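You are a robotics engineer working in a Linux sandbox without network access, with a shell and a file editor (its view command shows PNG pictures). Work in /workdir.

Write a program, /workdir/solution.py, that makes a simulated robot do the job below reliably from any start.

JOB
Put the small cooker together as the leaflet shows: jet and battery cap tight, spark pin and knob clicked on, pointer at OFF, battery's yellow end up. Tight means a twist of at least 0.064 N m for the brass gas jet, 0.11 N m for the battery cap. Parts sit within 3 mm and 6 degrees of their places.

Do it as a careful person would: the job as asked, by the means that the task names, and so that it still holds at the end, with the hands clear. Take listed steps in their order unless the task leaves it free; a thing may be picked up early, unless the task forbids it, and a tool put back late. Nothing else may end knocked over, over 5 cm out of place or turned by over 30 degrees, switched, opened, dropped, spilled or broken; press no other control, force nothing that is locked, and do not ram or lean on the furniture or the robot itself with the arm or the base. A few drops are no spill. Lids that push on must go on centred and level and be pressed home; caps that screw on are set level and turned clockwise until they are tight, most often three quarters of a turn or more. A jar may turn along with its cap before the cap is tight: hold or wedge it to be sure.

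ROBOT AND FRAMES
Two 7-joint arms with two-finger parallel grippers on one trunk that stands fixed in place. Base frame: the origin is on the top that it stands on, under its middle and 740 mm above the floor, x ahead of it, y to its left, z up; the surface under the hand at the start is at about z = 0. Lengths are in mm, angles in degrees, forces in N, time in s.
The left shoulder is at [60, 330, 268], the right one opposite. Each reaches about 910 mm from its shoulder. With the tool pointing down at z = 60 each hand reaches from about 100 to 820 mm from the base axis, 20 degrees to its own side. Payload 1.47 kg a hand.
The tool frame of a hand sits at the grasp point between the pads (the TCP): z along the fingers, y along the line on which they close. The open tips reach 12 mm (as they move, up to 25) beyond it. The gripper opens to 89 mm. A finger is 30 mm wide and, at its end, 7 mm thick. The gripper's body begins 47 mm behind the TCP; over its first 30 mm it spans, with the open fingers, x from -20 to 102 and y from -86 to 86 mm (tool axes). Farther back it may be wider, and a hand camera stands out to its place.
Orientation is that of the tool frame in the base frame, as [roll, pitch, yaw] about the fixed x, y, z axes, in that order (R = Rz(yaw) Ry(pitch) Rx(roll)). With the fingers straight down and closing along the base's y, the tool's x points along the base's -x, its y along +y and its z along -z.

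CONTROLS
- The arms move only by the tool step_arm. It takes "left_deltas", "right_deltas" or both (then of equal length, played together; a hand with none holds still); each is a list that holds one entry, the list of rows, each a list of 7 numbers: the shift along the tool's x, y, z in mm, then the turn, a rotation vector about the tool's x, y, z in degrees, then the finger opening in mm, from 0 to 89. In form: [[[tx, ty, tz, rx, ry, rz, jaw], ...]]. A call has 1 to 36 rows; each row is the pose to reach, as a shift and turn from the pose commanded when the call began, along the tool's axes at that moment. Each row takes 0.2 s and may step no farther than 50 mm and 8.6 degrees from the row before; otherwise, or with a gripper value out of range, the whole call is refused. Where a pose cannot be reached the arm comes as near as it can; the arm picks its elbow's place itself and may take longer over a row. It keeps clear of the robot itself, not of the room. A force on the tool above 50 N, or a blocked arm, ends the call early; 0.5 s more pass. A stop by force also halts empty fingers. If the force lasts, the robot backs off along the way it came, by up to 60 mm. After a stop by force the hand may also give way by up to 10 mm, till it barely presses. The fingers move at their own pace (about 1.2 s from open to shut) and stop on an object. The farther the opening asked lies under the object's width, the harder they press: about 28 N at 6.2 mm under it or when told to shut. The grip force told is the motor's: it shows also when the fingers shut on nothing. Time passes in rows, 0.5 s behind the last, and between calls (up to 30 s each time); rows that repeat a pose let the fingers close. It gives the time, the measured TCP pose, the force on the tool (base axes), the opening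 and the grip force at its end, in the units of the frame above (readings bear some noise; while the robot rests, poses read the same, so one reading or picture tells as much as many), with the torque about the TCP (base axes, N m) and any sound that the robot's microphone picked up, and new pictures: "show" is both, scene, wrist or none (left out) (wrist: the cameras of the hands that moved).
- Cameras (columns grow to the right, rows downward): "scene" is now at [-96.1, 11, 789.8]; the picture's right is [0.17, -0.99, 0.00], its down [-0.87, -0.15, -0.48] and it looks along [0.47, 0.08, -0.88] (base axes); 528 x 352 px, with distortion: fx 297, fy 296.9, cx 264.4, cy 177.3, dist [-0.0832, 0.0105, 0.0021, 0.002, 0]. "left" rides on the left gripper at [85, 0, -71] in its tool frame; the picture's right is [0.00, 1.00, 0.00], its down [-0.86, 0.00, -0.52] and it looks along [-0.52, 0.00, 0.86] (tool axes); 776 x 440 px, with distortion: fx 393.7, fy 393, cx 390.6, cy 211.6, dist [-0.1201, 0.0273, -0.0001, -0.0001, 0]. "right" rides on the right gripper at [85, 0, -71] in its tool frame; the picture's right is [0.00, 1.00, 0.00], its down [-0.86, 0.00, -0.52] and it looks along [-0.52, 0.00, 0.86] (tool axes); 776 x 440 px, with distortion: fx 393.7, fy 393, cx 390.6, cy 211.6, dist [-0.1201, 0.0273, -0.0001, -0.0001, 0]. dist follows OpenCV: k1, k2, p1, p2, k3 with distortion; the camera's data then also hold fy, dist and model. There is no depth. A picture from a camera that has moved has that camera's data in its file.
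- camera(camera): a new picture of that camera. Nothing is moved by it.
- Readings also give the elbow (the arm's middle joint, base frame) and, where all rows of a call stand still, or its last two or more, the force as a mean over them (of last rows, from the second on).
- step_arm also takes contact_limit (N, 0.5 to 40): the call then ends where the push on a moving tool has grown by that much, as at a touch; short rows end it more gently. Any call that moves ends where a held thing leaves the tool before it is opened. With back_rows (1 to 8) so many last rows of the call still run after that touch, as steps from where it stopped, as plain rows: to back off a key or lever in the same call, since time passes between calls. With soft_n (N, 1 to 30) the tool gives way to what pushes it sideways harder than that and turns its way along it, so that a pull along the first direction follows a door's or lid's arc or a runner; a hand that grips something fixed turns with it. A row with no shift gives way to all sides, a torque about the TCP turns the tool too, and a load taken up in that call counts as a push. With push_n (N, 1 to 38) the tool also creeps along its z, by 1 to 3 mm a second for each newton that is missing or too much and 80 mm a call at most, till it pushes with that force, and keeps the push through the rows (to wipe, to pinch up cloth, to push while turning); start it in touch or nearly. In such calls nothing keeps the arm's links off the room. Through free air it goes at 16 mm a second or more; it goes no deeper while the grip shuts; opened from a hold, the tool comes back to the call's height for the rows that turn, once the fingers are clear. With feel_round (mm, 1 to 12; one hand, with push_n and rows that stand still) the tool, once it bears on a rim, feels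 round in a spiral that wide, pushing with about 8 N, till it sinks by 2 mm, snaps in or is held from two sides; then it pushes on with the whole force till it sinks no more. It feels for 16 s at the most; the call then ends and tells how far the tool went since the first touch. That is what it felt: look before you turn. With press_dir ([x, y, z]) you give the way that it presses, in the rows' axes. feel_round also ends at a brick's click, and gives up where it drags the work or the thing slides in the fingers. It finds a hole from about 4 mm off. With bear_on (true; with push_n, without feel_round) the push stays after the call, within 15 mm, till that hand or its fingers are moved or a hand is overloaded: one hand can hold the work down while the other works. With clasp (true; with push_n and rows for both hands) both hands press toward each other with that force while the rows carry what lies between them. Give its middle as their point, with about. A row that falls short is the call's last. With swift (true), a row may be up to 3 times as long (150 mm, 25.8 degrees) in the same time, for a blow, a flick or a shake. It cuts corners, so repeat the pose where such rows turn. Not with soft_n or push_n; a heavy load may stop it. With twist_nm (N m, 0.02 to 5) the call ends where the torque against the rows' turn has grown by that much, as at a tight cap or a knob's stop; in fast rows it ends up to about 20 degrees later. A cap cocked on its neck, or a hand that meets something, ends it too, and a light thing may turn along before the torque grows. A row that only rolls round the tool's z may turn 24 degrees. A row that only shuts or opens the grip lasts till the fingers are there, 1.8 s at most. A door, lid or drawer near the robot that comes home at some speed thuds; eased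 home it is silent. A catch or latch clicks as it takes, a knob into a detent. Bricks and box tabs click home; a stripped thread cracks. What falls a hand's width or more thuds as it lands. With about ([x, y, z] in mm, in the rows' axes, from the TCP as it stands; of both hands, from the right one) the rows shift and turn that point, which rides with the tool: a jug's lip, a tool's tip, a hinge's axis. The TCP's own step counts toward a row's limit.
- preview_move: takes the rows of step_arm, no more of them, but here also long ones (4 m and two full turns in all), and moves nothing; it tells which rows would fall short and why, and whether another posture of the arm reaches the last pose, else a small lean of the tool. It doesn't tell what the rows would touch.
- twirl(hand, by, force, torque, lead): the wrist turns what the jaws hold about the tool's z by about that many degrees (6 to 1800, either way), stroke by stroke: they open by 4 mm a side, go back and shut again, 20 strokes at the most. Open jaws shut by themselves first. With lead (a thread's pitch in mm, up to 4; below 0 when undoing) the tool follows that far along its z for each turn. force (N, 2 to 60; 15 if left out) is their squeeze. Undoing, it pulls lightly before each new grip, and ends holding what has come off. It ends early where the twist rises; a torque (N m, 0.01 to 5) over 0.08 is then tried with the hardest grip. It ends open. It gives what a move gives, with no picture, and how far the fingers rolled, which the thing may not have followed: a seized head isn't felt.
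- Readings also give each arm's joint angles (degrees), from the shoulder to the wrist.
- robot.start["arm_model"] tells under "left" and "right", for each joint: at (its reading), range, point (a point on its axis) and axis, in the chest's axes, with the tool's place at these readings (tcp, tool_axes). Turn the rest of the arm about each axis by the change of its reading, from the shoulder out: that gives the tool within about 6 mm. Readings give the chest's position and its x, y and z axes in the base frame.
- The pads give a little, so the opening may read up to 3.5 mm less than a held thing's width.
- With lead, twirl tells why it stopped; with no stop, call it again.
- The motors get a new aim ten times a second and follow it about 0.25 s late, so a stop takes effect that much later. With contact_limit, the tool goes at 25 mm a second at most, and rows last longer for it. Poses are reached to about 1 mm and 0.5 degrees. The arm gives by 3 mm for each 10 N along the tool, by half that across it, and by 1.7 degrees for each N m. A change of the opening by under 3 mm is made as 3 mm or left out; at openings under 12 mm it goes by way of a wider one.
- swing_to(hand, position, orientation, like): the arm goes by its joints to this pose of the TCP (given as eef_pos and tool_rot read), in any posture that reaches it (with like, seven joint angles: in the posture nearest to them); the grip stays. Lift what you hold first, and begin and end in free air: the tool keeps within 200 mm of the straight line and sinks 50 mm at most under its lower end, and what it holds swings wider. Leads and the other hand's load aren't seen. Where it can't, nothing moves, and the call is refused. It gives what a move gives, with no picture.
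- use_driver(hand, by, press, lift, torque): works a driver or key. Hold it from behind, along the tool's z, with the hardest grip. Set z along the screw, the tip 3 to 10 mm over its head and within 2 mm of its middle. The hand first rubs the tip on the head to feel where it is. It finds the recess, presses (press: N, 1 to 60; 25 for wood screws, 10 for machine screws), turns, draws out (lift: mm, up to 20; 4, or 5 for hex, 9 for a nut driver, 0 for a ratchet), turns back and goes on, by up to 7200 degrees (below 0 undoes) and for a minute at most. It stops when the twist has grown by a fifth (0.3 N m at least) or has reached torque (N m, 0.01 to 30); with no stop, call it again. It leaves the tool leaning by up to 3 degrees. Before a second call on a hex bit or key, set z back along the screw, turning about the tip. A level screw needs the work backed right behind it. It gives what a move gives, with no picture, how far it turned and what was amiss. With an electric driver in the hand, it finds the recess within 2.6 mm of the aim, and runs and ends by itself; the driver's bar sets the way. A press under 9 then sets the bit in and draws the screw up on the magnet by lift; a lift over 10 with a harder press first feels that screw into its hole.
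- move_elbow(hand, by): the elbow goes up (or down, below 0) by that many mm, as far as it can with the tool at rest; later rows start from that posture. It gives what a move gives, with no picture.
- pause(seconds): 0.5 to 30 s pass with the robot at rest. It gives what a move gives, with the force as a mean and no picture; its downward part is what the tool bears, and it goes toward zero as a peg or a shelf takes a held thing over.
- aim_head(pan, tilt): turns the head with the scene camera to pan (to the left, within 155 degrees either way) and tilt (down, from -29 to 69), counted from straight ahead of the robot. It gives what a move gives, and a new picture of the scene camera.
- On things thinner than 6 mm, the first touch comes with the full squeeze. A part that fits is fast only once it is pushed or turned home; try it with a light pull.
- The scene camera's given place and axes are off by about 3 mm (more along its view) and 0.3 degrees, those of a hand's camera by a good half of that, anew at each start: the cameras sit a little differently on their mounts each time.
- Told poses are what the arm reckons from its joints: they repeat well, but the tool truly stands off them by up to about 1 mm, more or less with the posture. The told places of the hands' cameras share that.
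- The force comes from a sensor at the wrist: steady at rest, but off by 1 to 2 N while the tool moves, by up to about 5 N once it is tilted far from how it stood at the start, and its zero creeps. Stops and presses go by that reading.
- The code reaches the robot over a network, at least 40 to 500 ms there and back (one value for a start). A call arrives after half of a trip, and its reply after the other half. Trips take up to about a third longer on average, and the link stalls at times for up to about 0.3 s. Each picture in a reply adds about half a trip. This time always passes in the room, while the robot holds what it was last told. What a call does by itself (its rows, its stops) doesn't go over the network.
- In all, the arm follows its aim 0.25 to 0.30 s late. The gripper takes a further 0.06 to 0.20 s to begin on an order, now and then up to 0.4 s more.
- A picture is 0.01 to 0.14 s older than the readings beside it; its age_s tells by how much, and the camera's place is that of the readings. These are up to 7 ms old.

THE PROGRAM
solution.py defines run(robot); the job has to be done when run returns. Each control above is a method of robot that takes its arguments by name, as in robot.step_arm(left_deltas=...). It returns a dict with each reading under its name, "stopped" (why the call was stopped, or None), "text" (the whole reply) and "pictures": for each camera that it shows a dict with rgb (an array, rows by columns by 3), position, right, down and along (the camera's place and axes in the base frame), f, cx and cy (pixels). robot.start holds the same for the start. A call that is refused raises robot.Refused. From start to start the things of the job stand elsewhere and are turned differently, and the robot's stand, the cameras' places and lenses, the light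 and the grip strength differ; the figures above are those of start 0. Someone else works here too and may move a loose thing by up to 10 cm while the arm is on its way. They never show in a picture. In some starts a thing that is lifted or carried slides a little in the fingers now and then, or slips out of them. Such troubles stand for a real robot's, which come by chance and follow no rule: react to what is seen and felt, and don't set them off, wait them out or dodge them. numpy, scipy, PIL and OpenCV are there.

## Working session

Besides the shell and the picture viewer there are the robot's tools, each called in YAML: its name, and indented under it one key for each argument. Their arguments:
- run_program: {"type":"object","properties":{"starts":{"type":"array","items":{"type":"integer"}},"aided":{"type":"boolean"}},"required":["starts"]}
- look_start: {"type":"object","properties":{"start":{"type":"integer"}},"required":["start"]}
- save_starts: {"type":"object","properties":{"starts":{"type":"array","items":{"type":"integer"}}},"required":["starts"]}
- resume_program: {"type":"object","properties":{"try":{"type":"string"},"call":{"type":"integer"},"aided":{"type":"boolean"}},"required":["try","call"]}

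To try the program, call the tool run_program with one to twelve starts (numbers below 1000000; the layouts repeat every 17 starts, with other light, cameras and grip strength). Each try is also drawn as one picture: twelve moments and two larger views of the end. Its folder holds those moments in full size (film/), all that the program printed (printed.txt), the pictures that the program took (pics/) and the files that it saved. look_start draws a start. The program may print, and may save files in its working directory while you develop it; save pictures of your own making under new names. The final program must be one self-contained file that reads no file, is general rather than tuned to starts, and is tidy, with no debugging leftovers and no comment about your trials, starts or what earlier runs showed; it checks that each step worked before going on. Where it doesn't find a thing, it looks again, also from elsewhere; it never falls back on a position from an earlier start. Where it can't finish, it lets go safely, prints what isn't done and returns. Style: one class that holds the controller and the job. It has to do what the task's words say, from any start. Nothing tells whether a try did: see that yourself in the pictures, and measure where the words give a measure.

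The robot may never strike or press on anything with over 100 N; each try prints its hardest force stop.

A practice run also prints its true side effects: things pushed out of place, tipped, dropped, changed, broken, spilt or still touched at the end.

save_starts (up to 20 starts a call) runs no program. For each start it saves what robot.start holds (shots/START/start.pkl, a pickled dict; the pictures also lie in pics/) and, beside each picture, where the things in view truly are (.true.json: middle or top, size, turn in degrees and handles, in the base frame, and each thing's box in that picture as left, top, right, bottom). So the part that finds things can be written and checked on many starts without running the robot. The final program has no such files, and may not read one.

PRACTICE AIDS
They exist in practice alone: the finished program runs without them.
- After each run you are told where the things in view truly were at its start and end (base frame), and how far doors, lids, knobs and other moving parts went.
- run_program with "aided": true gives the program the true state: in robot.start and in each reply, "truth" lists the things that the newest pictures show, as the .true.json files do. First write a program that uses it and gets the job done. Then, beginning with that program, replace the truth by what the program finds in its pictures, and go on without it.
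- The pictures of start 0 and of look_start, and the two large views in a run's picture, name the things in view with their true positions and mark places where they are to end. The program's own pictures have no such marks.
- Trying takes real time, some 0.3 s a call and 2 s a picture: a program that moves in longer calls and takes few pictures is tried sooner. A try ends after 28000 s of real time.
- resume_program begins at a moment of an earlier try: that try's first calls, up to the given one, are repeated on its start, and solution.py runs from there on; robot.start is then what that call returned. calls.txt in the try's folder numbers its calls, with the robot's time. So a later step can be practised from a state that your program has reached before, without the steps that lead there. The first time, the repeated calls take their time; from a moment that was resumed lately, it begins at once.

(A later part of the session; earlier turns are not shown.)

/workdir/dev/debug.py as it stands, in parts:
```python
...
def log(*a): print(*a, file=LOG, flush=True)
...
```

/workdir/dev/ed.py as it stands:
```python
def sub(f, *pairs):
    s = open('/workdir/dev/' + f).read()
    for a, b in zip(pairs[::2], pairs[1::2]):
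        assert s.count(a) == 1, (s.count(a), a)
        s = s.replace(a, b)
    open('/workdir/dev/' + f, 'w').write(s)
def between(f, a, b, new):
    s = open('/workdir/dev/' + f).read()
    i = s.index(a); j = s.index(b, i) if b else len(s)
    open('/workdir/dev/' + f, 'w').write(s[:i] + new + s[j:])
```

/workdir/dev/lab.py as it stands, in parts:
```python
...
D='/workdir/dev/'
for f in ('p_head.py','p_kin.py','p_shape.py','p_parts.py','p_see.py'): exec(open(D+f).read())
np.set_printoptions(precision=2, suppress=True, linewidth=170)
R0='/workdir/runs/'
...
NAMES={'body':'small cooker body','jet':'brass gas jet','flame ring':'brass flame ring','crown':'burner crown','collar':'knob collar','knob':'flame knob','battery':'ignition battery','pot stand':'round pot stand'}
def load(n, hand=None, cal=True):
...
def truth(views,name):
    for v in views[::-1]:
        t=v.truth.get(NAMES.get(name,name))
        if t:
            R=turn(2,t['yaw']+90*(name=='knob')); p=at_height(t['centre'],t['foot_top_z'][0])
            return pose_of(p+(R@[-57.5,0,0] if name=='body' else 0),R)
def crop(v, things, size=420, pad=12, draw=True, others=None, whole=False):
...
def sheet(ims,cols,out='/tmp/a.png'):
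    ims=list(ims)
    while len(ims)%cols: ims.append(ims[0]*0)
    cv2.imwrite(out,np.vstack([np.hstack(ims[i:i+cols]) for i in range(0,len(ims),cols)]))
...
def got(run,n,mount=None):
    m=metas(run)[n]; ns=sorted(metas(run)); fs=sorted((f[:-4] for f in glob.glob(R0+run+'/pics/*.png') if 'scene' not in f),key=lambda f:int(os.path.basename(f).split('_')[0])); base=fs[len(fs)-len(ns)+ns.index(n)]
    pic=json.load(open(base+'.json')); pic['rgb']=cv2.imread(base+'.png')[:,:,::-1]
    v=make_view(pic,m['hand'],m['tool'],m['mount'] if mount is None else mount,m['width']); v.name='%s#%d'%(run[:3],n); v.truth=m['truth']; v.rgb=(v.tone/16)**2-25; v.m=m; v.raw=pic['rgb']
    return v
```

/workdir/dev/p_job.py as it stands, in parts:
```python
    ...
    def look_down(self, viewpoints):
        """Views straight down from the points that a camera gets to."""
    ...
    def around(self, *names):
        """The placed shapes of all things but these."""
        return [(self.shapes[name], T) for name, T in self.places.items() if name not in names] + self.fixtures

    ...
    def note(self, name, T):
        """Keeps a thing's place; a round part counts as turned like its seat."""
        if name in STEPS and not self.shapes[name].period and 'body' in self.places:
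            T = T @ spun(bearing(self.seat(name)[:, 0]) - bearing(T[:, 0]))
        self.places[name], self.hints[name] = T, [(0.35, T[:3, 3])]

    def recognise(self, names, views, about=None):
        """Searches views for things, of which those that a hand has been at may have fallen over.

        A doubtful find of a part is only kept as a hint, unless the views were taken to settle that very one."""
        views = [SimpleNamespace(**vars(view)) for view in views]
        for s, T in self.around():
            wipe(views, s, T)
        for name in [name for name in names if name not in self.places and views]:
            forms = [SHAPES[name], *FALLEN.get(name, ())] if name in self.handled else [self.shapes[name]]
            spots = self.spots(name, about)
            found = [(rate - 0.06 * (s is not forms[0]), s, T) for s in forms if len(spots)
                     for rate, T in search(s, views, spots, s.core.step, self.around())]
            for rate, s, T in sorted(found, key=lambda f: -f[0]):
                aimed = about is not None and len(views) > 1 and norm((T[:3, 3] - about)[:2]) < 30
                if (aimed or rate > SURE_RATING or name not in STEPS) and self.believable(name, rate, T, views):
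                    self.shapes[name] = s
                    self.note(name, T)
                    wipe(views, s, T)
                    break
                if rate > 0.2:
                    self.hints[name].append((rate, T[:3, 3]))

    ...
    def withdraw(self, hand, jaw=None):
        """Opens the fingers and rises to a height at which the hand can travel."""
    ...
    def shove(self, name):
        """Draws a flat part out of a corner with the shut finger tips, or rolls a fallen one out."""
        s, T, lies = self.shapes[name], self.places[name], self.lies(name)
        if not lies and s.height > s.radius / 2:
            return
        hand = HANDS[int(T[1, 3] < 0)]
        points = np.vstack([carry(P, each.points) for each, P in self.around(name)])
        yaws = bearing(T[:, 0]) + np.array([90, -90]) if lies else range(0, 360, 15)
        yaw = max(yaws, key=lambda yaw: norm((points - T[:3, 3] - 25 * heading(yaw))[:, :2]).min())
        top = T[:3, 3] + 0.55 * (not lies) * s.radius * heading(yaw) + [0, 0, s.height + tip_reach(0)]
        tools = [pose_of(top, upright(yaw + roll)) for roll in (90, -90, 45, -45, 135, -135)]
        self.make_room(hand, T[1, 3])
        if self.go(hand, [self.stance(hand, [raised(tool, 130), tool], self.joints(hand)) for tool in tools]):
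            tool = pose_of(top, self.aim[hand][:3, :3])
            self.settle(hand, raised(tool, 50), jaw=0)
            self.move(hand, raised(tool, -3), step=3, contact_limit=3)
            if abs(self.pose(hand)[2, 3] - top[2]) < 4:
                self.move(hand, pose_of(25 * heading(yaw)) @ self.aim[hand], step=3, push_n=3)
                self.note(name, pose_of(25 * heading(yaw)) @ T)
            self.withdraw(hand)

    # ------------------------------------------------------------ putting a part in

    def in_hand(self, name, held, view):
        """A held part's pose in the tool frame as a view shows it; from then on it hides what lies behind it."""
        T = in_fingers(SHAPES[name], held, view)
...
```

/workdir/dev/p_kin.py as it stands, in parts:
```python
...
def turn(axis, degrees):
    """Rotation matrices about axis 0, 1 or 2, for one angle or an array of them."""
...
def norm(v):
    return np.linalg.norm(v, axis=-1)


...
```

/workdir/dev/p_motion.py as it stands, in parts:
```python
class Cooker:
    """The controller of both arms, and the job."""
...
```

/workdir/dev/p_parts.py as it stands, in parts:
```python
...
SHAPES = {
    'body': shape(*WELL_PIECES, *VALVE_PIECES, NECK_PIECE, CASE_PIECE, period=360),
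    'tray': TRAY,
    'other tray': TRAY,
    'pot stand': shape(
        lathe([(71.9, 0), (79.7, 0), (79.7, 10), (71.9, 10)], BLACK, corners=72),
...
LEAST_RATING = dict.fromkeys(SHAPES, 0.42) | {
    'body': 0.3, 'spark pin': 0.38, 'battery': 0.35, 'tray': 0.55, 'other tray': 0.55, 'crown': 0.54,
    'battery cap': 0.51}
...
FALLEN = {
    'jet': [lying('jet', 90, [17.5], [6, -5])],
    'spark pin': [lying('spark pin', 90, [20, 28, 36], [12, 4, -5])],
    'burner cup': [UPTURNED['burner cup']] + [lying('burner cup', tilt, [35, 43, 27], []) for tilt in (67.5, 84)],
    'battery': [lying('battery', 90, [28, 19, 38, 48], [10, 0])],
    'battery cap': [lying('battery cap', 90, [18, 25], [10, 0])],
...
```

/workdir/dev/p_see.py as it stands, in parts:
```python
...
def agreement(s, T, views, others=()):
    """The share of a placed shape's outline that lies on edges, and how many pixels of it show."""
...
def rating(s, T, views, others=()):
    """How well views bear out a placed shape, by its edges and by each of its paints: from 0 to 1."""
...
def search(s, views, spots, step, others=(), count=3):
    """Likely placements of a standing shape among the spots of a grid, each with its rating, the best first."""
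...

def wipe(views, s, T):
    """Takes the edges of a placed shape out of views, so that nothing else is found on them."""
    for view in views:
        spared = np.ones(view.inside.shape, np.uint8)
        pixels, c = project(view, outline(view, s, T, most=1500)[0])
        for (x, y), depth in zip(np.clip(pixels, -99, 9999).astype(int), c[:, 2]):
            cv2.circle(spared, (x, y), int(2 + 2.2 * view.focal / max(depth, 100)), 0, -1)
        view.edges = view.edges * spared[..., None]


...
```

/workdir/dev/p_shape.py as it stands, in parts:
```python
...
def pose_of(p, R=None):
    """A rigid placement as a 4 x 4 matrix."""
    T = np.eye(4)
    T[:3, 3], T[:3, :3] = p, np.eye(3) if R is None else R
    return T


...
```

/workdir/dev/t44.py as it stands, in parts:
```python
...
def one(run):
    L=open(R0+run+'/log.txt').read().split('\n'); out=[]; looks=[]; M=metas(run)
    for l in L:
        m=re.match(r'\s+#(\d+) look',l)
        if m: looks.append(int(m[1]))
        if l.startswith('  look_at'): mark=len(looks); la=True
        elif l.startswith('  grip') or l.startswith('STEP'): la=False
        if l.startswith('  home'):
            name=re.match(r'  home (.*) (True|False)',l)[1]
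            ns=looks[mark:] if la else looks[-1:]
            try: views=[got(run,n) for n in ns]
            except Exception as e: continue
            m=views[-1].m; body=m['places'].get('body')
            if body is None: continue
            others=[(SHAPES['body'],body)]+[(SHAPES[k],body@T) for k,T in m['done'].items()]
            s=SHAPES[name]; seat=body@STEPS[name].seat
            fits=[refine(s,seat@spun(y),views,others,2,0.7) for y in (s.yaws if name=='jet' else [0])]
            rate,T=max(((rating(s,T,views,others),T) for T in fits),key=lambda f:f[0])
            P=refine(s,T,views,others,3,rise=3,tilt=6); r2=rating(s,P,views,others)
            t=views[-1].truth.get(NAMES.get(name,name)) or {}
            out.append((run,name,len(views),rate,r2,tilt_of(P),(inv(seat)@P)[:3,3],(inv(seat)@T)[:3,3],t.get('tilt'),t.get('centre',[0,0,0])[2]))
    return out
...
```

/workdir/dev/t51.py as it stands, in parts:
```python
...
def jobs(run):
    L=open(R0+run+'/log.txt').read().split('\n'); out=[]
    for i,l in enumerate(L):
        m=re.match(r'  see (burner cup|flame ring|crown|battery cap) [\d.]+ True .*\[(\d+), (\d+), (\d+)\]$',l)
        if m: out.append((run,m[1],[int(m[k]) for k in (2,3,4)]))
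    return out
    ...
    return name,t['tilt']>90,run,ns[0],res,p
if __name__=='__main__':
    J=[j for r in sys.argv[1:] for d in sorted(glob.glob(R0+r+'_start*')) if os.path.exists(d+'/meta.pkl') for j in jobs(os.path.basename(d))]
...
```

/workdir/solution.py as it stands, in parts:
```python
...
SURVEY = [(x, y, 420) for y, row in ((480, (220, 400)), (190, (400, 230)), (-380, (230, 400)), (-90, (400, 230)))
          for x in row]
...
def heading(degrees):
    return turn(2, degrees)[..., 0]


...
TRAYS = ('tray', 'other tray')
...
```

View /tmp/a.png

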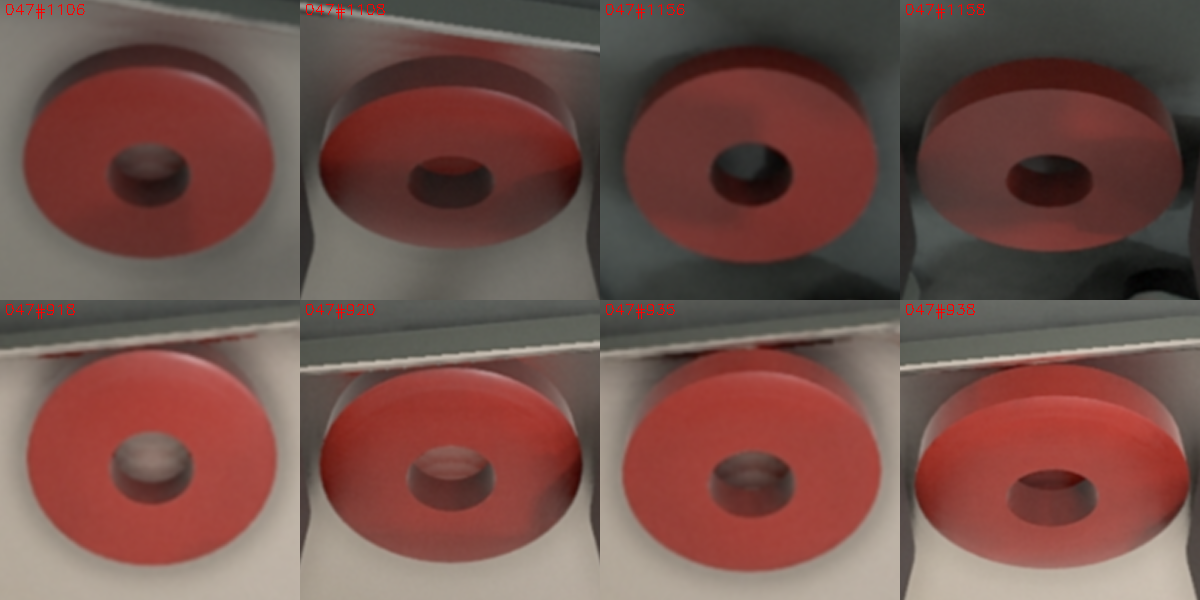

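```bash
cd /workdir/dev; python3 - <<'E'
import pickle,glob,numpy as np,collections
cnt=collections.Counter(); n=0
for d in sorted(glob.glob('/workdir/runs/0[0-4]*_start*')):
    try: M=pickle.load(open(d+'/meta.pkl','rb'))
    except Exception: continue
    if not any(m.get('truth') for m in M): continue
    n+=1; last={}; touched=set()
    for m in M:
        for k,t in (m.get('truth') or {}).items():
            c=np.array(t['centre'])
            if k in last and ('tray' in k or 'body' in k or 'leaf' in k) and np.linalg.norm(c-last[k])>8: print(d[-12:],m['n'],m.get('cur'),k,last[k],c)
            last[k]=c
print(n)
E
```

```text
/033_start10 9  leaflet [611. 795. 133.] [ 618. -115.  133.]
/033_start10 142 burner cup leaflet [ 618. -115.  133.] [611. 795. 133.]
/033_start10 153 burner cup leaflet [611. 795. 133.] [ 618. -115.  133.]
/033_start11 9  leaflet [611. 795. 133.] [ 628. -103.  133.]
s/033_start3 10  leaflet [611. 795. 133.] [ 616. -114.  133.]
s/033_start3 82  leaflet [ 616. -114.  133.] [611. 795. 133.]
s/033_start3 85  leaflet [611. 795. 133.] [ 616. -114.  133.]
s/033_start3 114  leaflet [ 616. -114.  133.] [611. 795. 133.]
s/033_start3 117  leaflet [611. 795. 133.] [ 616. -114.  133.]
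s/033_start3 184  leaflet [ 616. -114.  133.] [611. 795. 133.]
s/033_start3 187  leaflet [611. 795. 133.] [ 616. -114.  133.]
/034_start10 9  leaflet [611. 795. 133.] [ 618. -115.  133.]
/034_start10 182 burner cup leaflet [ 618. -115.  133.] [611. 795. 133.]
/034_start10 192 burner cup leaflet [611. 795. 133.] [ 618. -115.  133.]
/034_start11 9  leaflet [611. 795. 133.] [ 628. -103.  133.]
/034_start13 10  leaflet [612. 795. 133.] [ 629. -113.  133.]
s/034_start3 10  leaflet [611. 795. 133.] [ 616. -114.  133.]
038_start105 10  leaflet [611. 795. 133.] [ 616. -114.  133.]
038_start115 10  leaflet [611. 795. 133.] [ 629. -113.  133.]
040_start129 10  leaflet [611. 795. 133.] [ 618. -115.  133.]
040_start130 10  leaflet [611. 795. 133.] [ 628. -103.  133.]
040_start139 9  leaflet [611. 795. 133.] [ 616. -114.  133.]
041_start129 10  leaflet [611. 795. 133.] [ 618. -115.  133.]
041_start129 356 battery leaflet [ 618. -115.  133.] [611. 795. 133.]
041_start148 373 battery fittings tray [ 303. -240.    9.] [ 294. -239.    9.]
041_start152 562 spark pin leaflet [620. 114. 133.] [611. 895. 133.]
041_start152 572 spark pin leaflet [611. 895. 133.] [620. 114. 133.]
046_start129 10  leaflet [611. 795. 133.] [ 618. -115.  133.]
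046_start129 360 flame ring leaflet [ 618. -115.  133.] [611. 795. 133.]
046_start129 363 flame ring leaflet [611. 795. 133.] [ 618. -115.  133.]
046_start129 422 flame ring leaflet [ 618. -115.  133.] [611. 795. 133.]
046_start129 426 crown leaflet [611. 795. 133.] [ 618. -115.  133.]
046_start129 459 crown leaflet [ 618. -115.  133.] [611. 795. 133.]
046_start129 462 crown leaflet [611. 795. 133.] [ 618. -115.  133.]
046_start129 559 crown leaflet [ 618. -115.  133.] [611. 795. 133.]
046_start129 563 collar leaflet [611. 795. 133.] [ 618. -115.  133.]
046_start139 9  leaflet [611. 795. 133.] [ 616. -114.  133.]
046_start139 249 burner cup leaflet [ 616. -114.  133.] [611. 795. 133.]
046_start139 252 burner cup leaflet [611. 795. 133.] [ 616. -114.  133.]
046_start139 344 burner cup leaflet [ 616. -114.  133.] [611. 795. 133.]
046_start139 363 burner cup leaflet [611. 795. 133.] [ 616. -114.  133.]
046_start139 443 flame ring leaflet [ 616. -114.  133.] [611. 795. 133.]
046_start139 446 flame ring leaflet [611. 795. 133.] [ 616. -114.  133.]
046_start139 505 flame ring leaflet [ 616. -114.  133.] [611. 795. 133.]
046_start139 508 crown leaflet [611. 795. 133.] [ 616. -114.  133.]
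046_start139 542 crown leaflet [ 616. -114.  133.] [611. 795. 133.]
046_start139 545 crown leaflet [611. 795. 133.] [ 616. -114.  133.]
046_start139 642 crown leaflet [ 616. -114.  133.] [611. 795. 133.]
046_start139 646 collar leaflet [611. 795. 133.] [ 616. -114.  133.]
046_start143 498 knob small cooker body [261.  97.  45.] [247.  98.  45.]
046_start152 177 spark pin small cooker body [274. -15.  45.] [292. -44.  45.]
046_start152 430 spark pin leaflet [620. 114. 133.] [611. 895. 133.]
046_start152 440 spark pin leaflet [611. 895. 133.] [620. 114. 133.]
046_start152 520 burner cup leaflet [620. 114. 133.] [611. 895. 133.]
046_start152 533 burner cup leaflet [611. 895. 133.] [620. 114. 133.]
046_start152 640 burner cup leaflet [620. 114. 133.] [611. 895. 133.]
046_start152 649 burner cup leaflet [611. 895. 133.] [620. 114. 133.]
046_start152 895 flame ring leaflet [620. 114. 133.] [611. 895. 133.]
046_start152 900 crown leaflet [611. 895. 133.] [620. 114. 133.]
046_start152 1080 crown leaflet [620. 114. 133.] [611. 895. 133.]
046_start152 1095 collar leaflet [611. 895. 133.] [620. 114. 133.]
047_start206 332 burner cup leaflet [627.  59. 133.] [612. 945. 133.]
047_start206 338 burner cup leaflet [612. 945. 133.] [627.  59. 133.]
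047_start206 353 burner cup leaflet [627.  59. 133.] [612. 945. 133.]
047_start206 377 drip ring leaflet [612. 945. 133.] [627.  59. 133.]
047_start206 628 flame ring leaflet [627.  59. 133.] [612. 945. 133.]
047_start206 631 crown leaflet [612. 945. 133.] [627.  59. 133.]
047_start206 761 crown leaflet [627.  59. 133.] [612. 945. 133.]
047_start206 782 crown leaflet [612. 945. 133.] [627.  59. 133.]
047_start206 861 crown leaflet [627.  59. 133.] [612. 945. 133.]
047_start206 882 crown leaflet [612. 945. 133.] [627.  59. 133.]
047_start206 973 crown leaflet [627.  59. 133.] [612. 945. 133.]
047_start206 994 crown leaflet [612. 945. 133.] [627.  59. 133.]
047_start206 1085 crown leaflet [627.  59. 133.] [612. 945. 133.]
047_start206 1123 collar leaflet [612. 945. 133.] [627.  59. 133.]
047_start212 413 burner cup leaflet [570. -36. 133.] [561. 945. 133.]
047_start212 435 drip ring leaflet [561. 945. 133.] [570. -36. 133.]
047_start212 1039 crown leaflet [570. -36. 133.] [561. 945. 133.]
047_start212 1055 collar leaflet [561. 945. 133.] [570. -36. 133.]
047_start214 9  leaflet [611. 795. 133.] [ 618. -115.  133.]
047_start214 571 pot stand leaflet [ 618. -115.  133.] [611. 795. 133.]
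047_start214 574 pot stand leaflet [611. 795. 133.] [ 618. -115.  133.]
048_start227 370 crown leaflet [618. 185. 133.] [627. 182. 133.]
048_start229 887 crown leaflet [570. -36. 133.] [561. 945. 133.]
048_start229 899 crown leaflet [561. 945. 133.] [570. -36. 133.]
048_start229 1021 crown leaflet [570. -36. 133.] [561. 945. 133.]
048_start229 1046 battery cap leaflet [561. 945. 133.] [570. -36. 133.]
048_start232 10  leaflet [611. 795. 133.] [ 628. -103.  133.]
048_start232 141 burner cup leaflet [ 628. -103.  133.] [611. 795. 133.]
048_start232 164 burner cup leaflet [611. 795. 133.] [ 628. -103.  133.]
048_start232 290 flame ring leaflet [ 628. -103.  133.] [611. 795. 133.]
048_start232 307 flame ring leaflet [611. 795. 133.] [ 628. -103.  133.]
048_start232 450 crown leaflet [ 628. -103.  133.] [611. 795. 133.]
048_start232 453 crown leaflet [611. 795. 133.] [ 628. -103.  133.]
048_start232 589 battery cap leaflet [ 628. -103.  133.] [611. 795. 133.]
048_start232 592 battery cap leaflet [611. 795. 133.] [ 628. -103.  133.]
049_start240 131 jet fittings tray [ 353. -290.    9.] [ 358. -271.    9.]
049_start240 1112 battery cap leaflet [627.  60. 133.] [611. 945. 133.]
049_start240 1116 battery cap leaflet [611. 945. 133.] [627.  60. 133.]
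91
```

```bash
cd /workdir/dev; cat > t54.py <<'E'
from lab import *
ims=[]
for run,ns,p,yaw in (('049_start244',(114,117),[381.4,-253.1,4],-157.5),('049_start240',(163,166),[401.3,-370.6,4],159.5)):
    for n in ns:
        v=got(run,n); T=pose_of(p,turn(2,yaw)); s=FALLEN['jet'][0]
        others=[(SHAPES[k],P) for k,P in v.m['places'].items() if k!='jet']
        print(run,n,agreement(s,T,[v],others),rating(s,T,[v],others))
        ims+= [crop(v,[(s,T)],size=300,draw=d,pad=25) for d in (0,1)]
sheet(ims[:8],4)
E
python3 t54.py
```

```text
049_start244 114 (np.float64(0.4926452189862156), np.float64(197.0222429088019)) 0.48878944068837066
049_start244 117 (np.float64(0.610984816508851), np.float64(197.09935883628748)) 0.6089095954585214
049_start240 163 (np.float64(0.6360094232585047), np.float64(196.28458650528626)) 0.6271404201294964
049_start240 166 (np.float64(0.3515279065190498), np.float64(220.61118680589033)) 0.298392444032584
```

View /tmp/a.png

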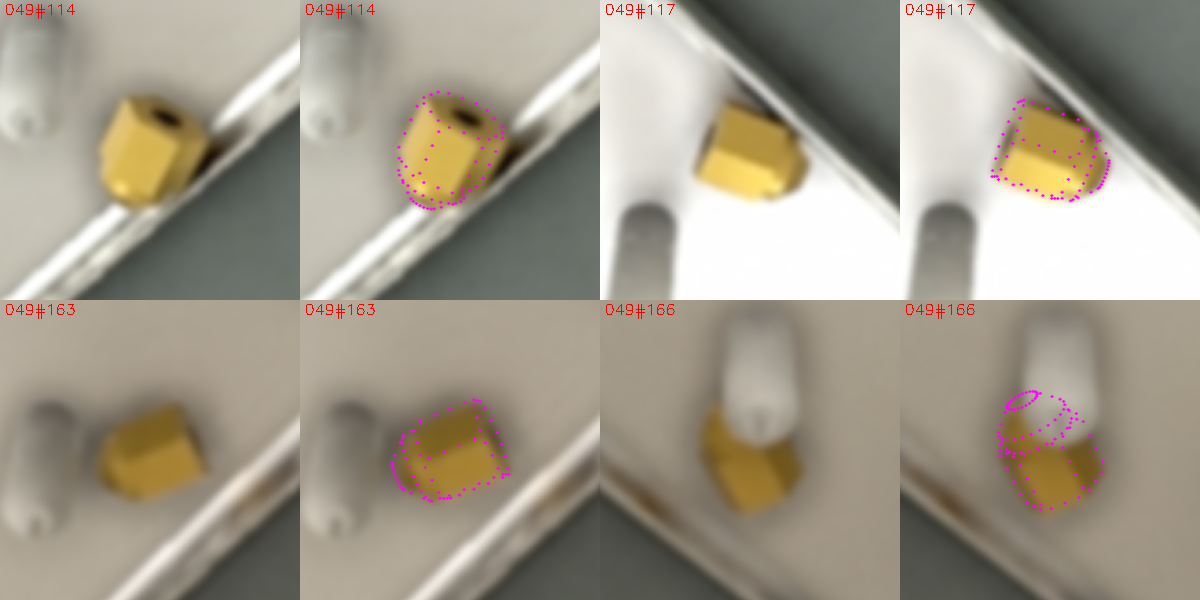

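```bash
cd /workdir/dev; python3 - <<'E'
from ed import *
sub('p_see.py','''def wipe(views, s, T):
    """Takes the edges of a placed shape out of views, so that nothing else is found on them."""
    for view in views:
        spared = np.ones(view.inside.shape, np.uint8)''','''def wipe(views, s, T, left=0.0):
    """Takes the edges of a placed shape out of views but for a share, so that nothing else is found on them."""
    for view in views:
        spared = np.ones(view.inside.shape, np.float32)''')
sub('p_see.py',"int(2 + 2.2 * view.focal / max(depth, 100)), 0, -1)","int(2 + 2.2 * view.focal / max(depth, 100)), left, -1)")
E
cat > t55.py <<'E'
# aimed looks with partial wiping
from lab import *
import re
from multiprocessing import Pool
exec(open('/workdir/dev/p_motion.py').read()+'\n'+open('/workdir/dev/p_job.py').read())
def jobs(run):
    L=open(R0+run+'/log.txt').read().split('\n'); out=[]; step=''
    for i,l in enumerate(L):
        if l.startswith('STEP'): step=l[5:].split(' call')[0]
        m=re.match(r'  look_at \[([^\]]*)\]',l)
        if m and step:
            ns=[]
            for k in L[i+1:i+22]:
                if k.startswith('  look_at') or k.startswith('  see') or k.startswith('  plan') or k.startswith('  home'): break
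                q=re.match(r'   #(\d+) look',k)
                if q: ns.append(int(q[1]))
            if len(ns)>=2 and not k.startswith('  home'): out.append((run,step,np.array(m[1].split(),float),ns[:2]))
    return out
def do(job):
    run,name,spot,ns=job
    try: vs=[got(run,n) for n in ns]
    except Exception as e: return None
    c=Cooker.__new__(Cooker); vars(c).update(pickle.load(open(R0+run+'/state_%s.pkl'%name.replace(' ',''),'rb'))[1]); m=vs[0].m
    c.places={k:T for k,T in m['places'].items() if k!=name}; c.handled={name}
    t=next((v.truth.get(NAMES.get(name,name)) for v in vs if v.truth.get(NAMES.get(name,name))),None); res=[]
    spots=c.spots(name,spot); spots=spots[norm((spots-spot)[:,:2])<35]
    for left in (0,0.5):
        views=[SimpleNamespace(**vars(v)) for v in vs]
        for s,T in c.around(): wipe(views,s,T,left)
        f=[(r-0.06*(s is not SHAPES[name]),T) for s in [SHAPES[name],*FALLEN.get(name,())] if len(spots) for r,T in search(s,views,spots,s.core.step,c.around())]
        r,T=max(f,key=lambda f:f[0],default=(0,np.eye(4))); res+=[r-LEAST_RATING[name], norm(T[:2,3]-t['centre'][:2]) if t else 999]
    return run,name,ns[0],res
if __name__=='__main__':
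    J=[j for r in sys.argv[1:] for d in sorted(glob.glob(R0+r+'_start*')) if os.path.exists(d+'/meta.pkl') for j in jobs(os.path.basename(d))]
    print(len(J)); R=[r for r in Pool(2).map(do,J) if r]
    for r in R:
        if (r[3][0]>0)!=(r[3][2]>0) or r[3][2]>-0.03 and r[3][3]>8: print(r[:3],np.array(r[3]))
E
time python3 t55.py 047 049 041 2>&1 | tail -50
```

```text
Still running in the background as job /tmp/bash_jobs.1000/003b78039de9 (pid 12980).
```

```bash
cat /tmp/bash_jobs.1000/003b78039de9/stdout /tmp/bash_jobs.1000/003b78039de9/stderr
```

```text
397
('047_start206', 'flame ring', 499) [-0.04  0.95  0.05  0.54]
('047_start206', 'flame ring', 537) [-0.01  0.98  0.06  1.04]
('047_start206', 'flame ring', 569) [-0.04  0.69  0.07  0.64]
('047_start206', 'flame ring', 601) [ 0.04  2.75 -0.05  3.38]
('047_start206', 'flame ring', 619) [-0.12  3.34  0.12  0.38]
('047_start210', 'spark pin', 518) [ -0.1  396.98   0.03 422.  ]
('047_start210', 'flame ring', 932) [ 0.01  0.67 -0.09  3.34]
('047_start212', 'flame ring', 620) [-0.03  3.2   0.01  0.64]
('047_start212', 'flame ring', 653) [-0.06  3.65  0.01  0.33]
('047_start212', 'flame ring', 659) [-0.02  2.72  0.15  0.89]
('047_start212', 'flame ring', 725) [-0.07  0.53  0.    0.45]
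('047_start212', 'flame ring', 750) [-0.04  4.04  0.09  0.82]
('047_start212', 'flame ring', 789) [-0.06  0.89  0.01  3.11]
('047_start212', 'flame ring', 795) [-0.    0.42  0.08  0.46]
('047_start212', 'flame ring', 840) [-0.06  3.82  0.02  0.48]
('047_start212', 'flame ring', 873) [-0.05  0.36  0.01  0.64]
('047_start216', 'burner cup', 454) [-0.18  2.21  0.26  0.67]
('047_start216', 'flame ring', 606) [ 0.07  1.22 -0.05  3.1 ]
('047_start216', 'flame ring', 651) [ 0.08  0.86 -0.04  2.85]
('047_start216', 'flame ring', 663) [ 0.07  0.72 -0.1   3.68]
('047_start218', 'burner cup', 332) [ -0.22 690.86   0.01 684.03]
('047_start218', 'flame ring', 495) [-0.01  1.66  0.04  1.69]
('049_start244', 'jet', 114) [-0.06  1.09  0.01  1.18]
('041_start133', 'battery', 388) [-0.11  3.31  0.04  0.18]
('041_start143', 'spark pin', 153) [-0.02  0.84  0.13  0.82]
('041_start143', 'spark pin', 159) [-0.15 12.39  0.01  9.74]
('041_start143', 'spark pin', 171) [-0.01  0.72  0.14  0.7 ]
('041_start143', 'spark pin', 203) [-0.02  0.74  0.13  0.73]
('041_start143', 'spark pin', 229) [-0.01  3.48  0.14  0.89]
('041_start152', 'spark pin', 211) [-0.01  1.08  0.19  1.14]
('041_start152', 'spark pin', 261) [-0.    0.97  0.19  1.04]
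('041_start152', 'spark pin', 291) [0.03 8.25 0.04 8.23]
('041_start152', 'spark pin', 335) [-0.    0.7   0.18  0.73]
('041_start152', 'spark pin', 347) [-0.07  2.76  0.19  0.76]
('041_start152', 'spark pin', 413) [-0.08  0.47  0.12  0.45]
('041_start152', 'spark pin', 445) [-0.06  4.43  0.16  0.83]

real	10m38.846s
user	20m25.762s
sys	0m8.847s
```

```bash
cd /workdir/dev; python3 - <<'E'
from ed import *
sub('p_job.py',"""        for s, T in self.around():
            wipe(views, s, T)
""","""        for s, T in self.around():
            wipe(views, s, T, 0.0 if about is None else 0.4)
""")
sub('p_job.py',"""                self.note(name, pose_of(25 * heading(yaw)) @ T)
            self.withdraw(hand)
""","""                self.note(name, pose_of(25 * heading(yaw)) @ T)
            self.withdraw(hand)
            trays = {tray: self.places.pop(tray) for tray in TRAYS if tray in self.places}
            self.recognise(TRAYS, self.look_down(SURVEY))
            if not all(tray in self.places for tray in trays):
                self.places |= trays
""")
sub('p_job.py','''        """Draws a flat part out of a corner with the shut finger tips, or rolls a fallen one out."""''','''        """Draws a flat or fallen part out of a corner with the shut finger tips, and sees if its tray came along."""''')
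E
./mk; awk 'length>120' ../solution.py | head -3 | cut -c1-100; grep -n "====" ../solution.py
```

```text
TRUE_NAMES = {'body': 'small cooker body', 'jet': 'brass gas jet', 'flame ring': 'brass flame ring',
    def __init__(s, robot, n): s.r, s.n, s.Refused, s.start, s.truth, s.fresh = robot, n, robot.Refu
            opts = {a: b for a, b in kw.items() if a not in ('left_deltas', 'right_deltas', 'hand', 
1613:# ======== development wrapper (not part of the final program)
```

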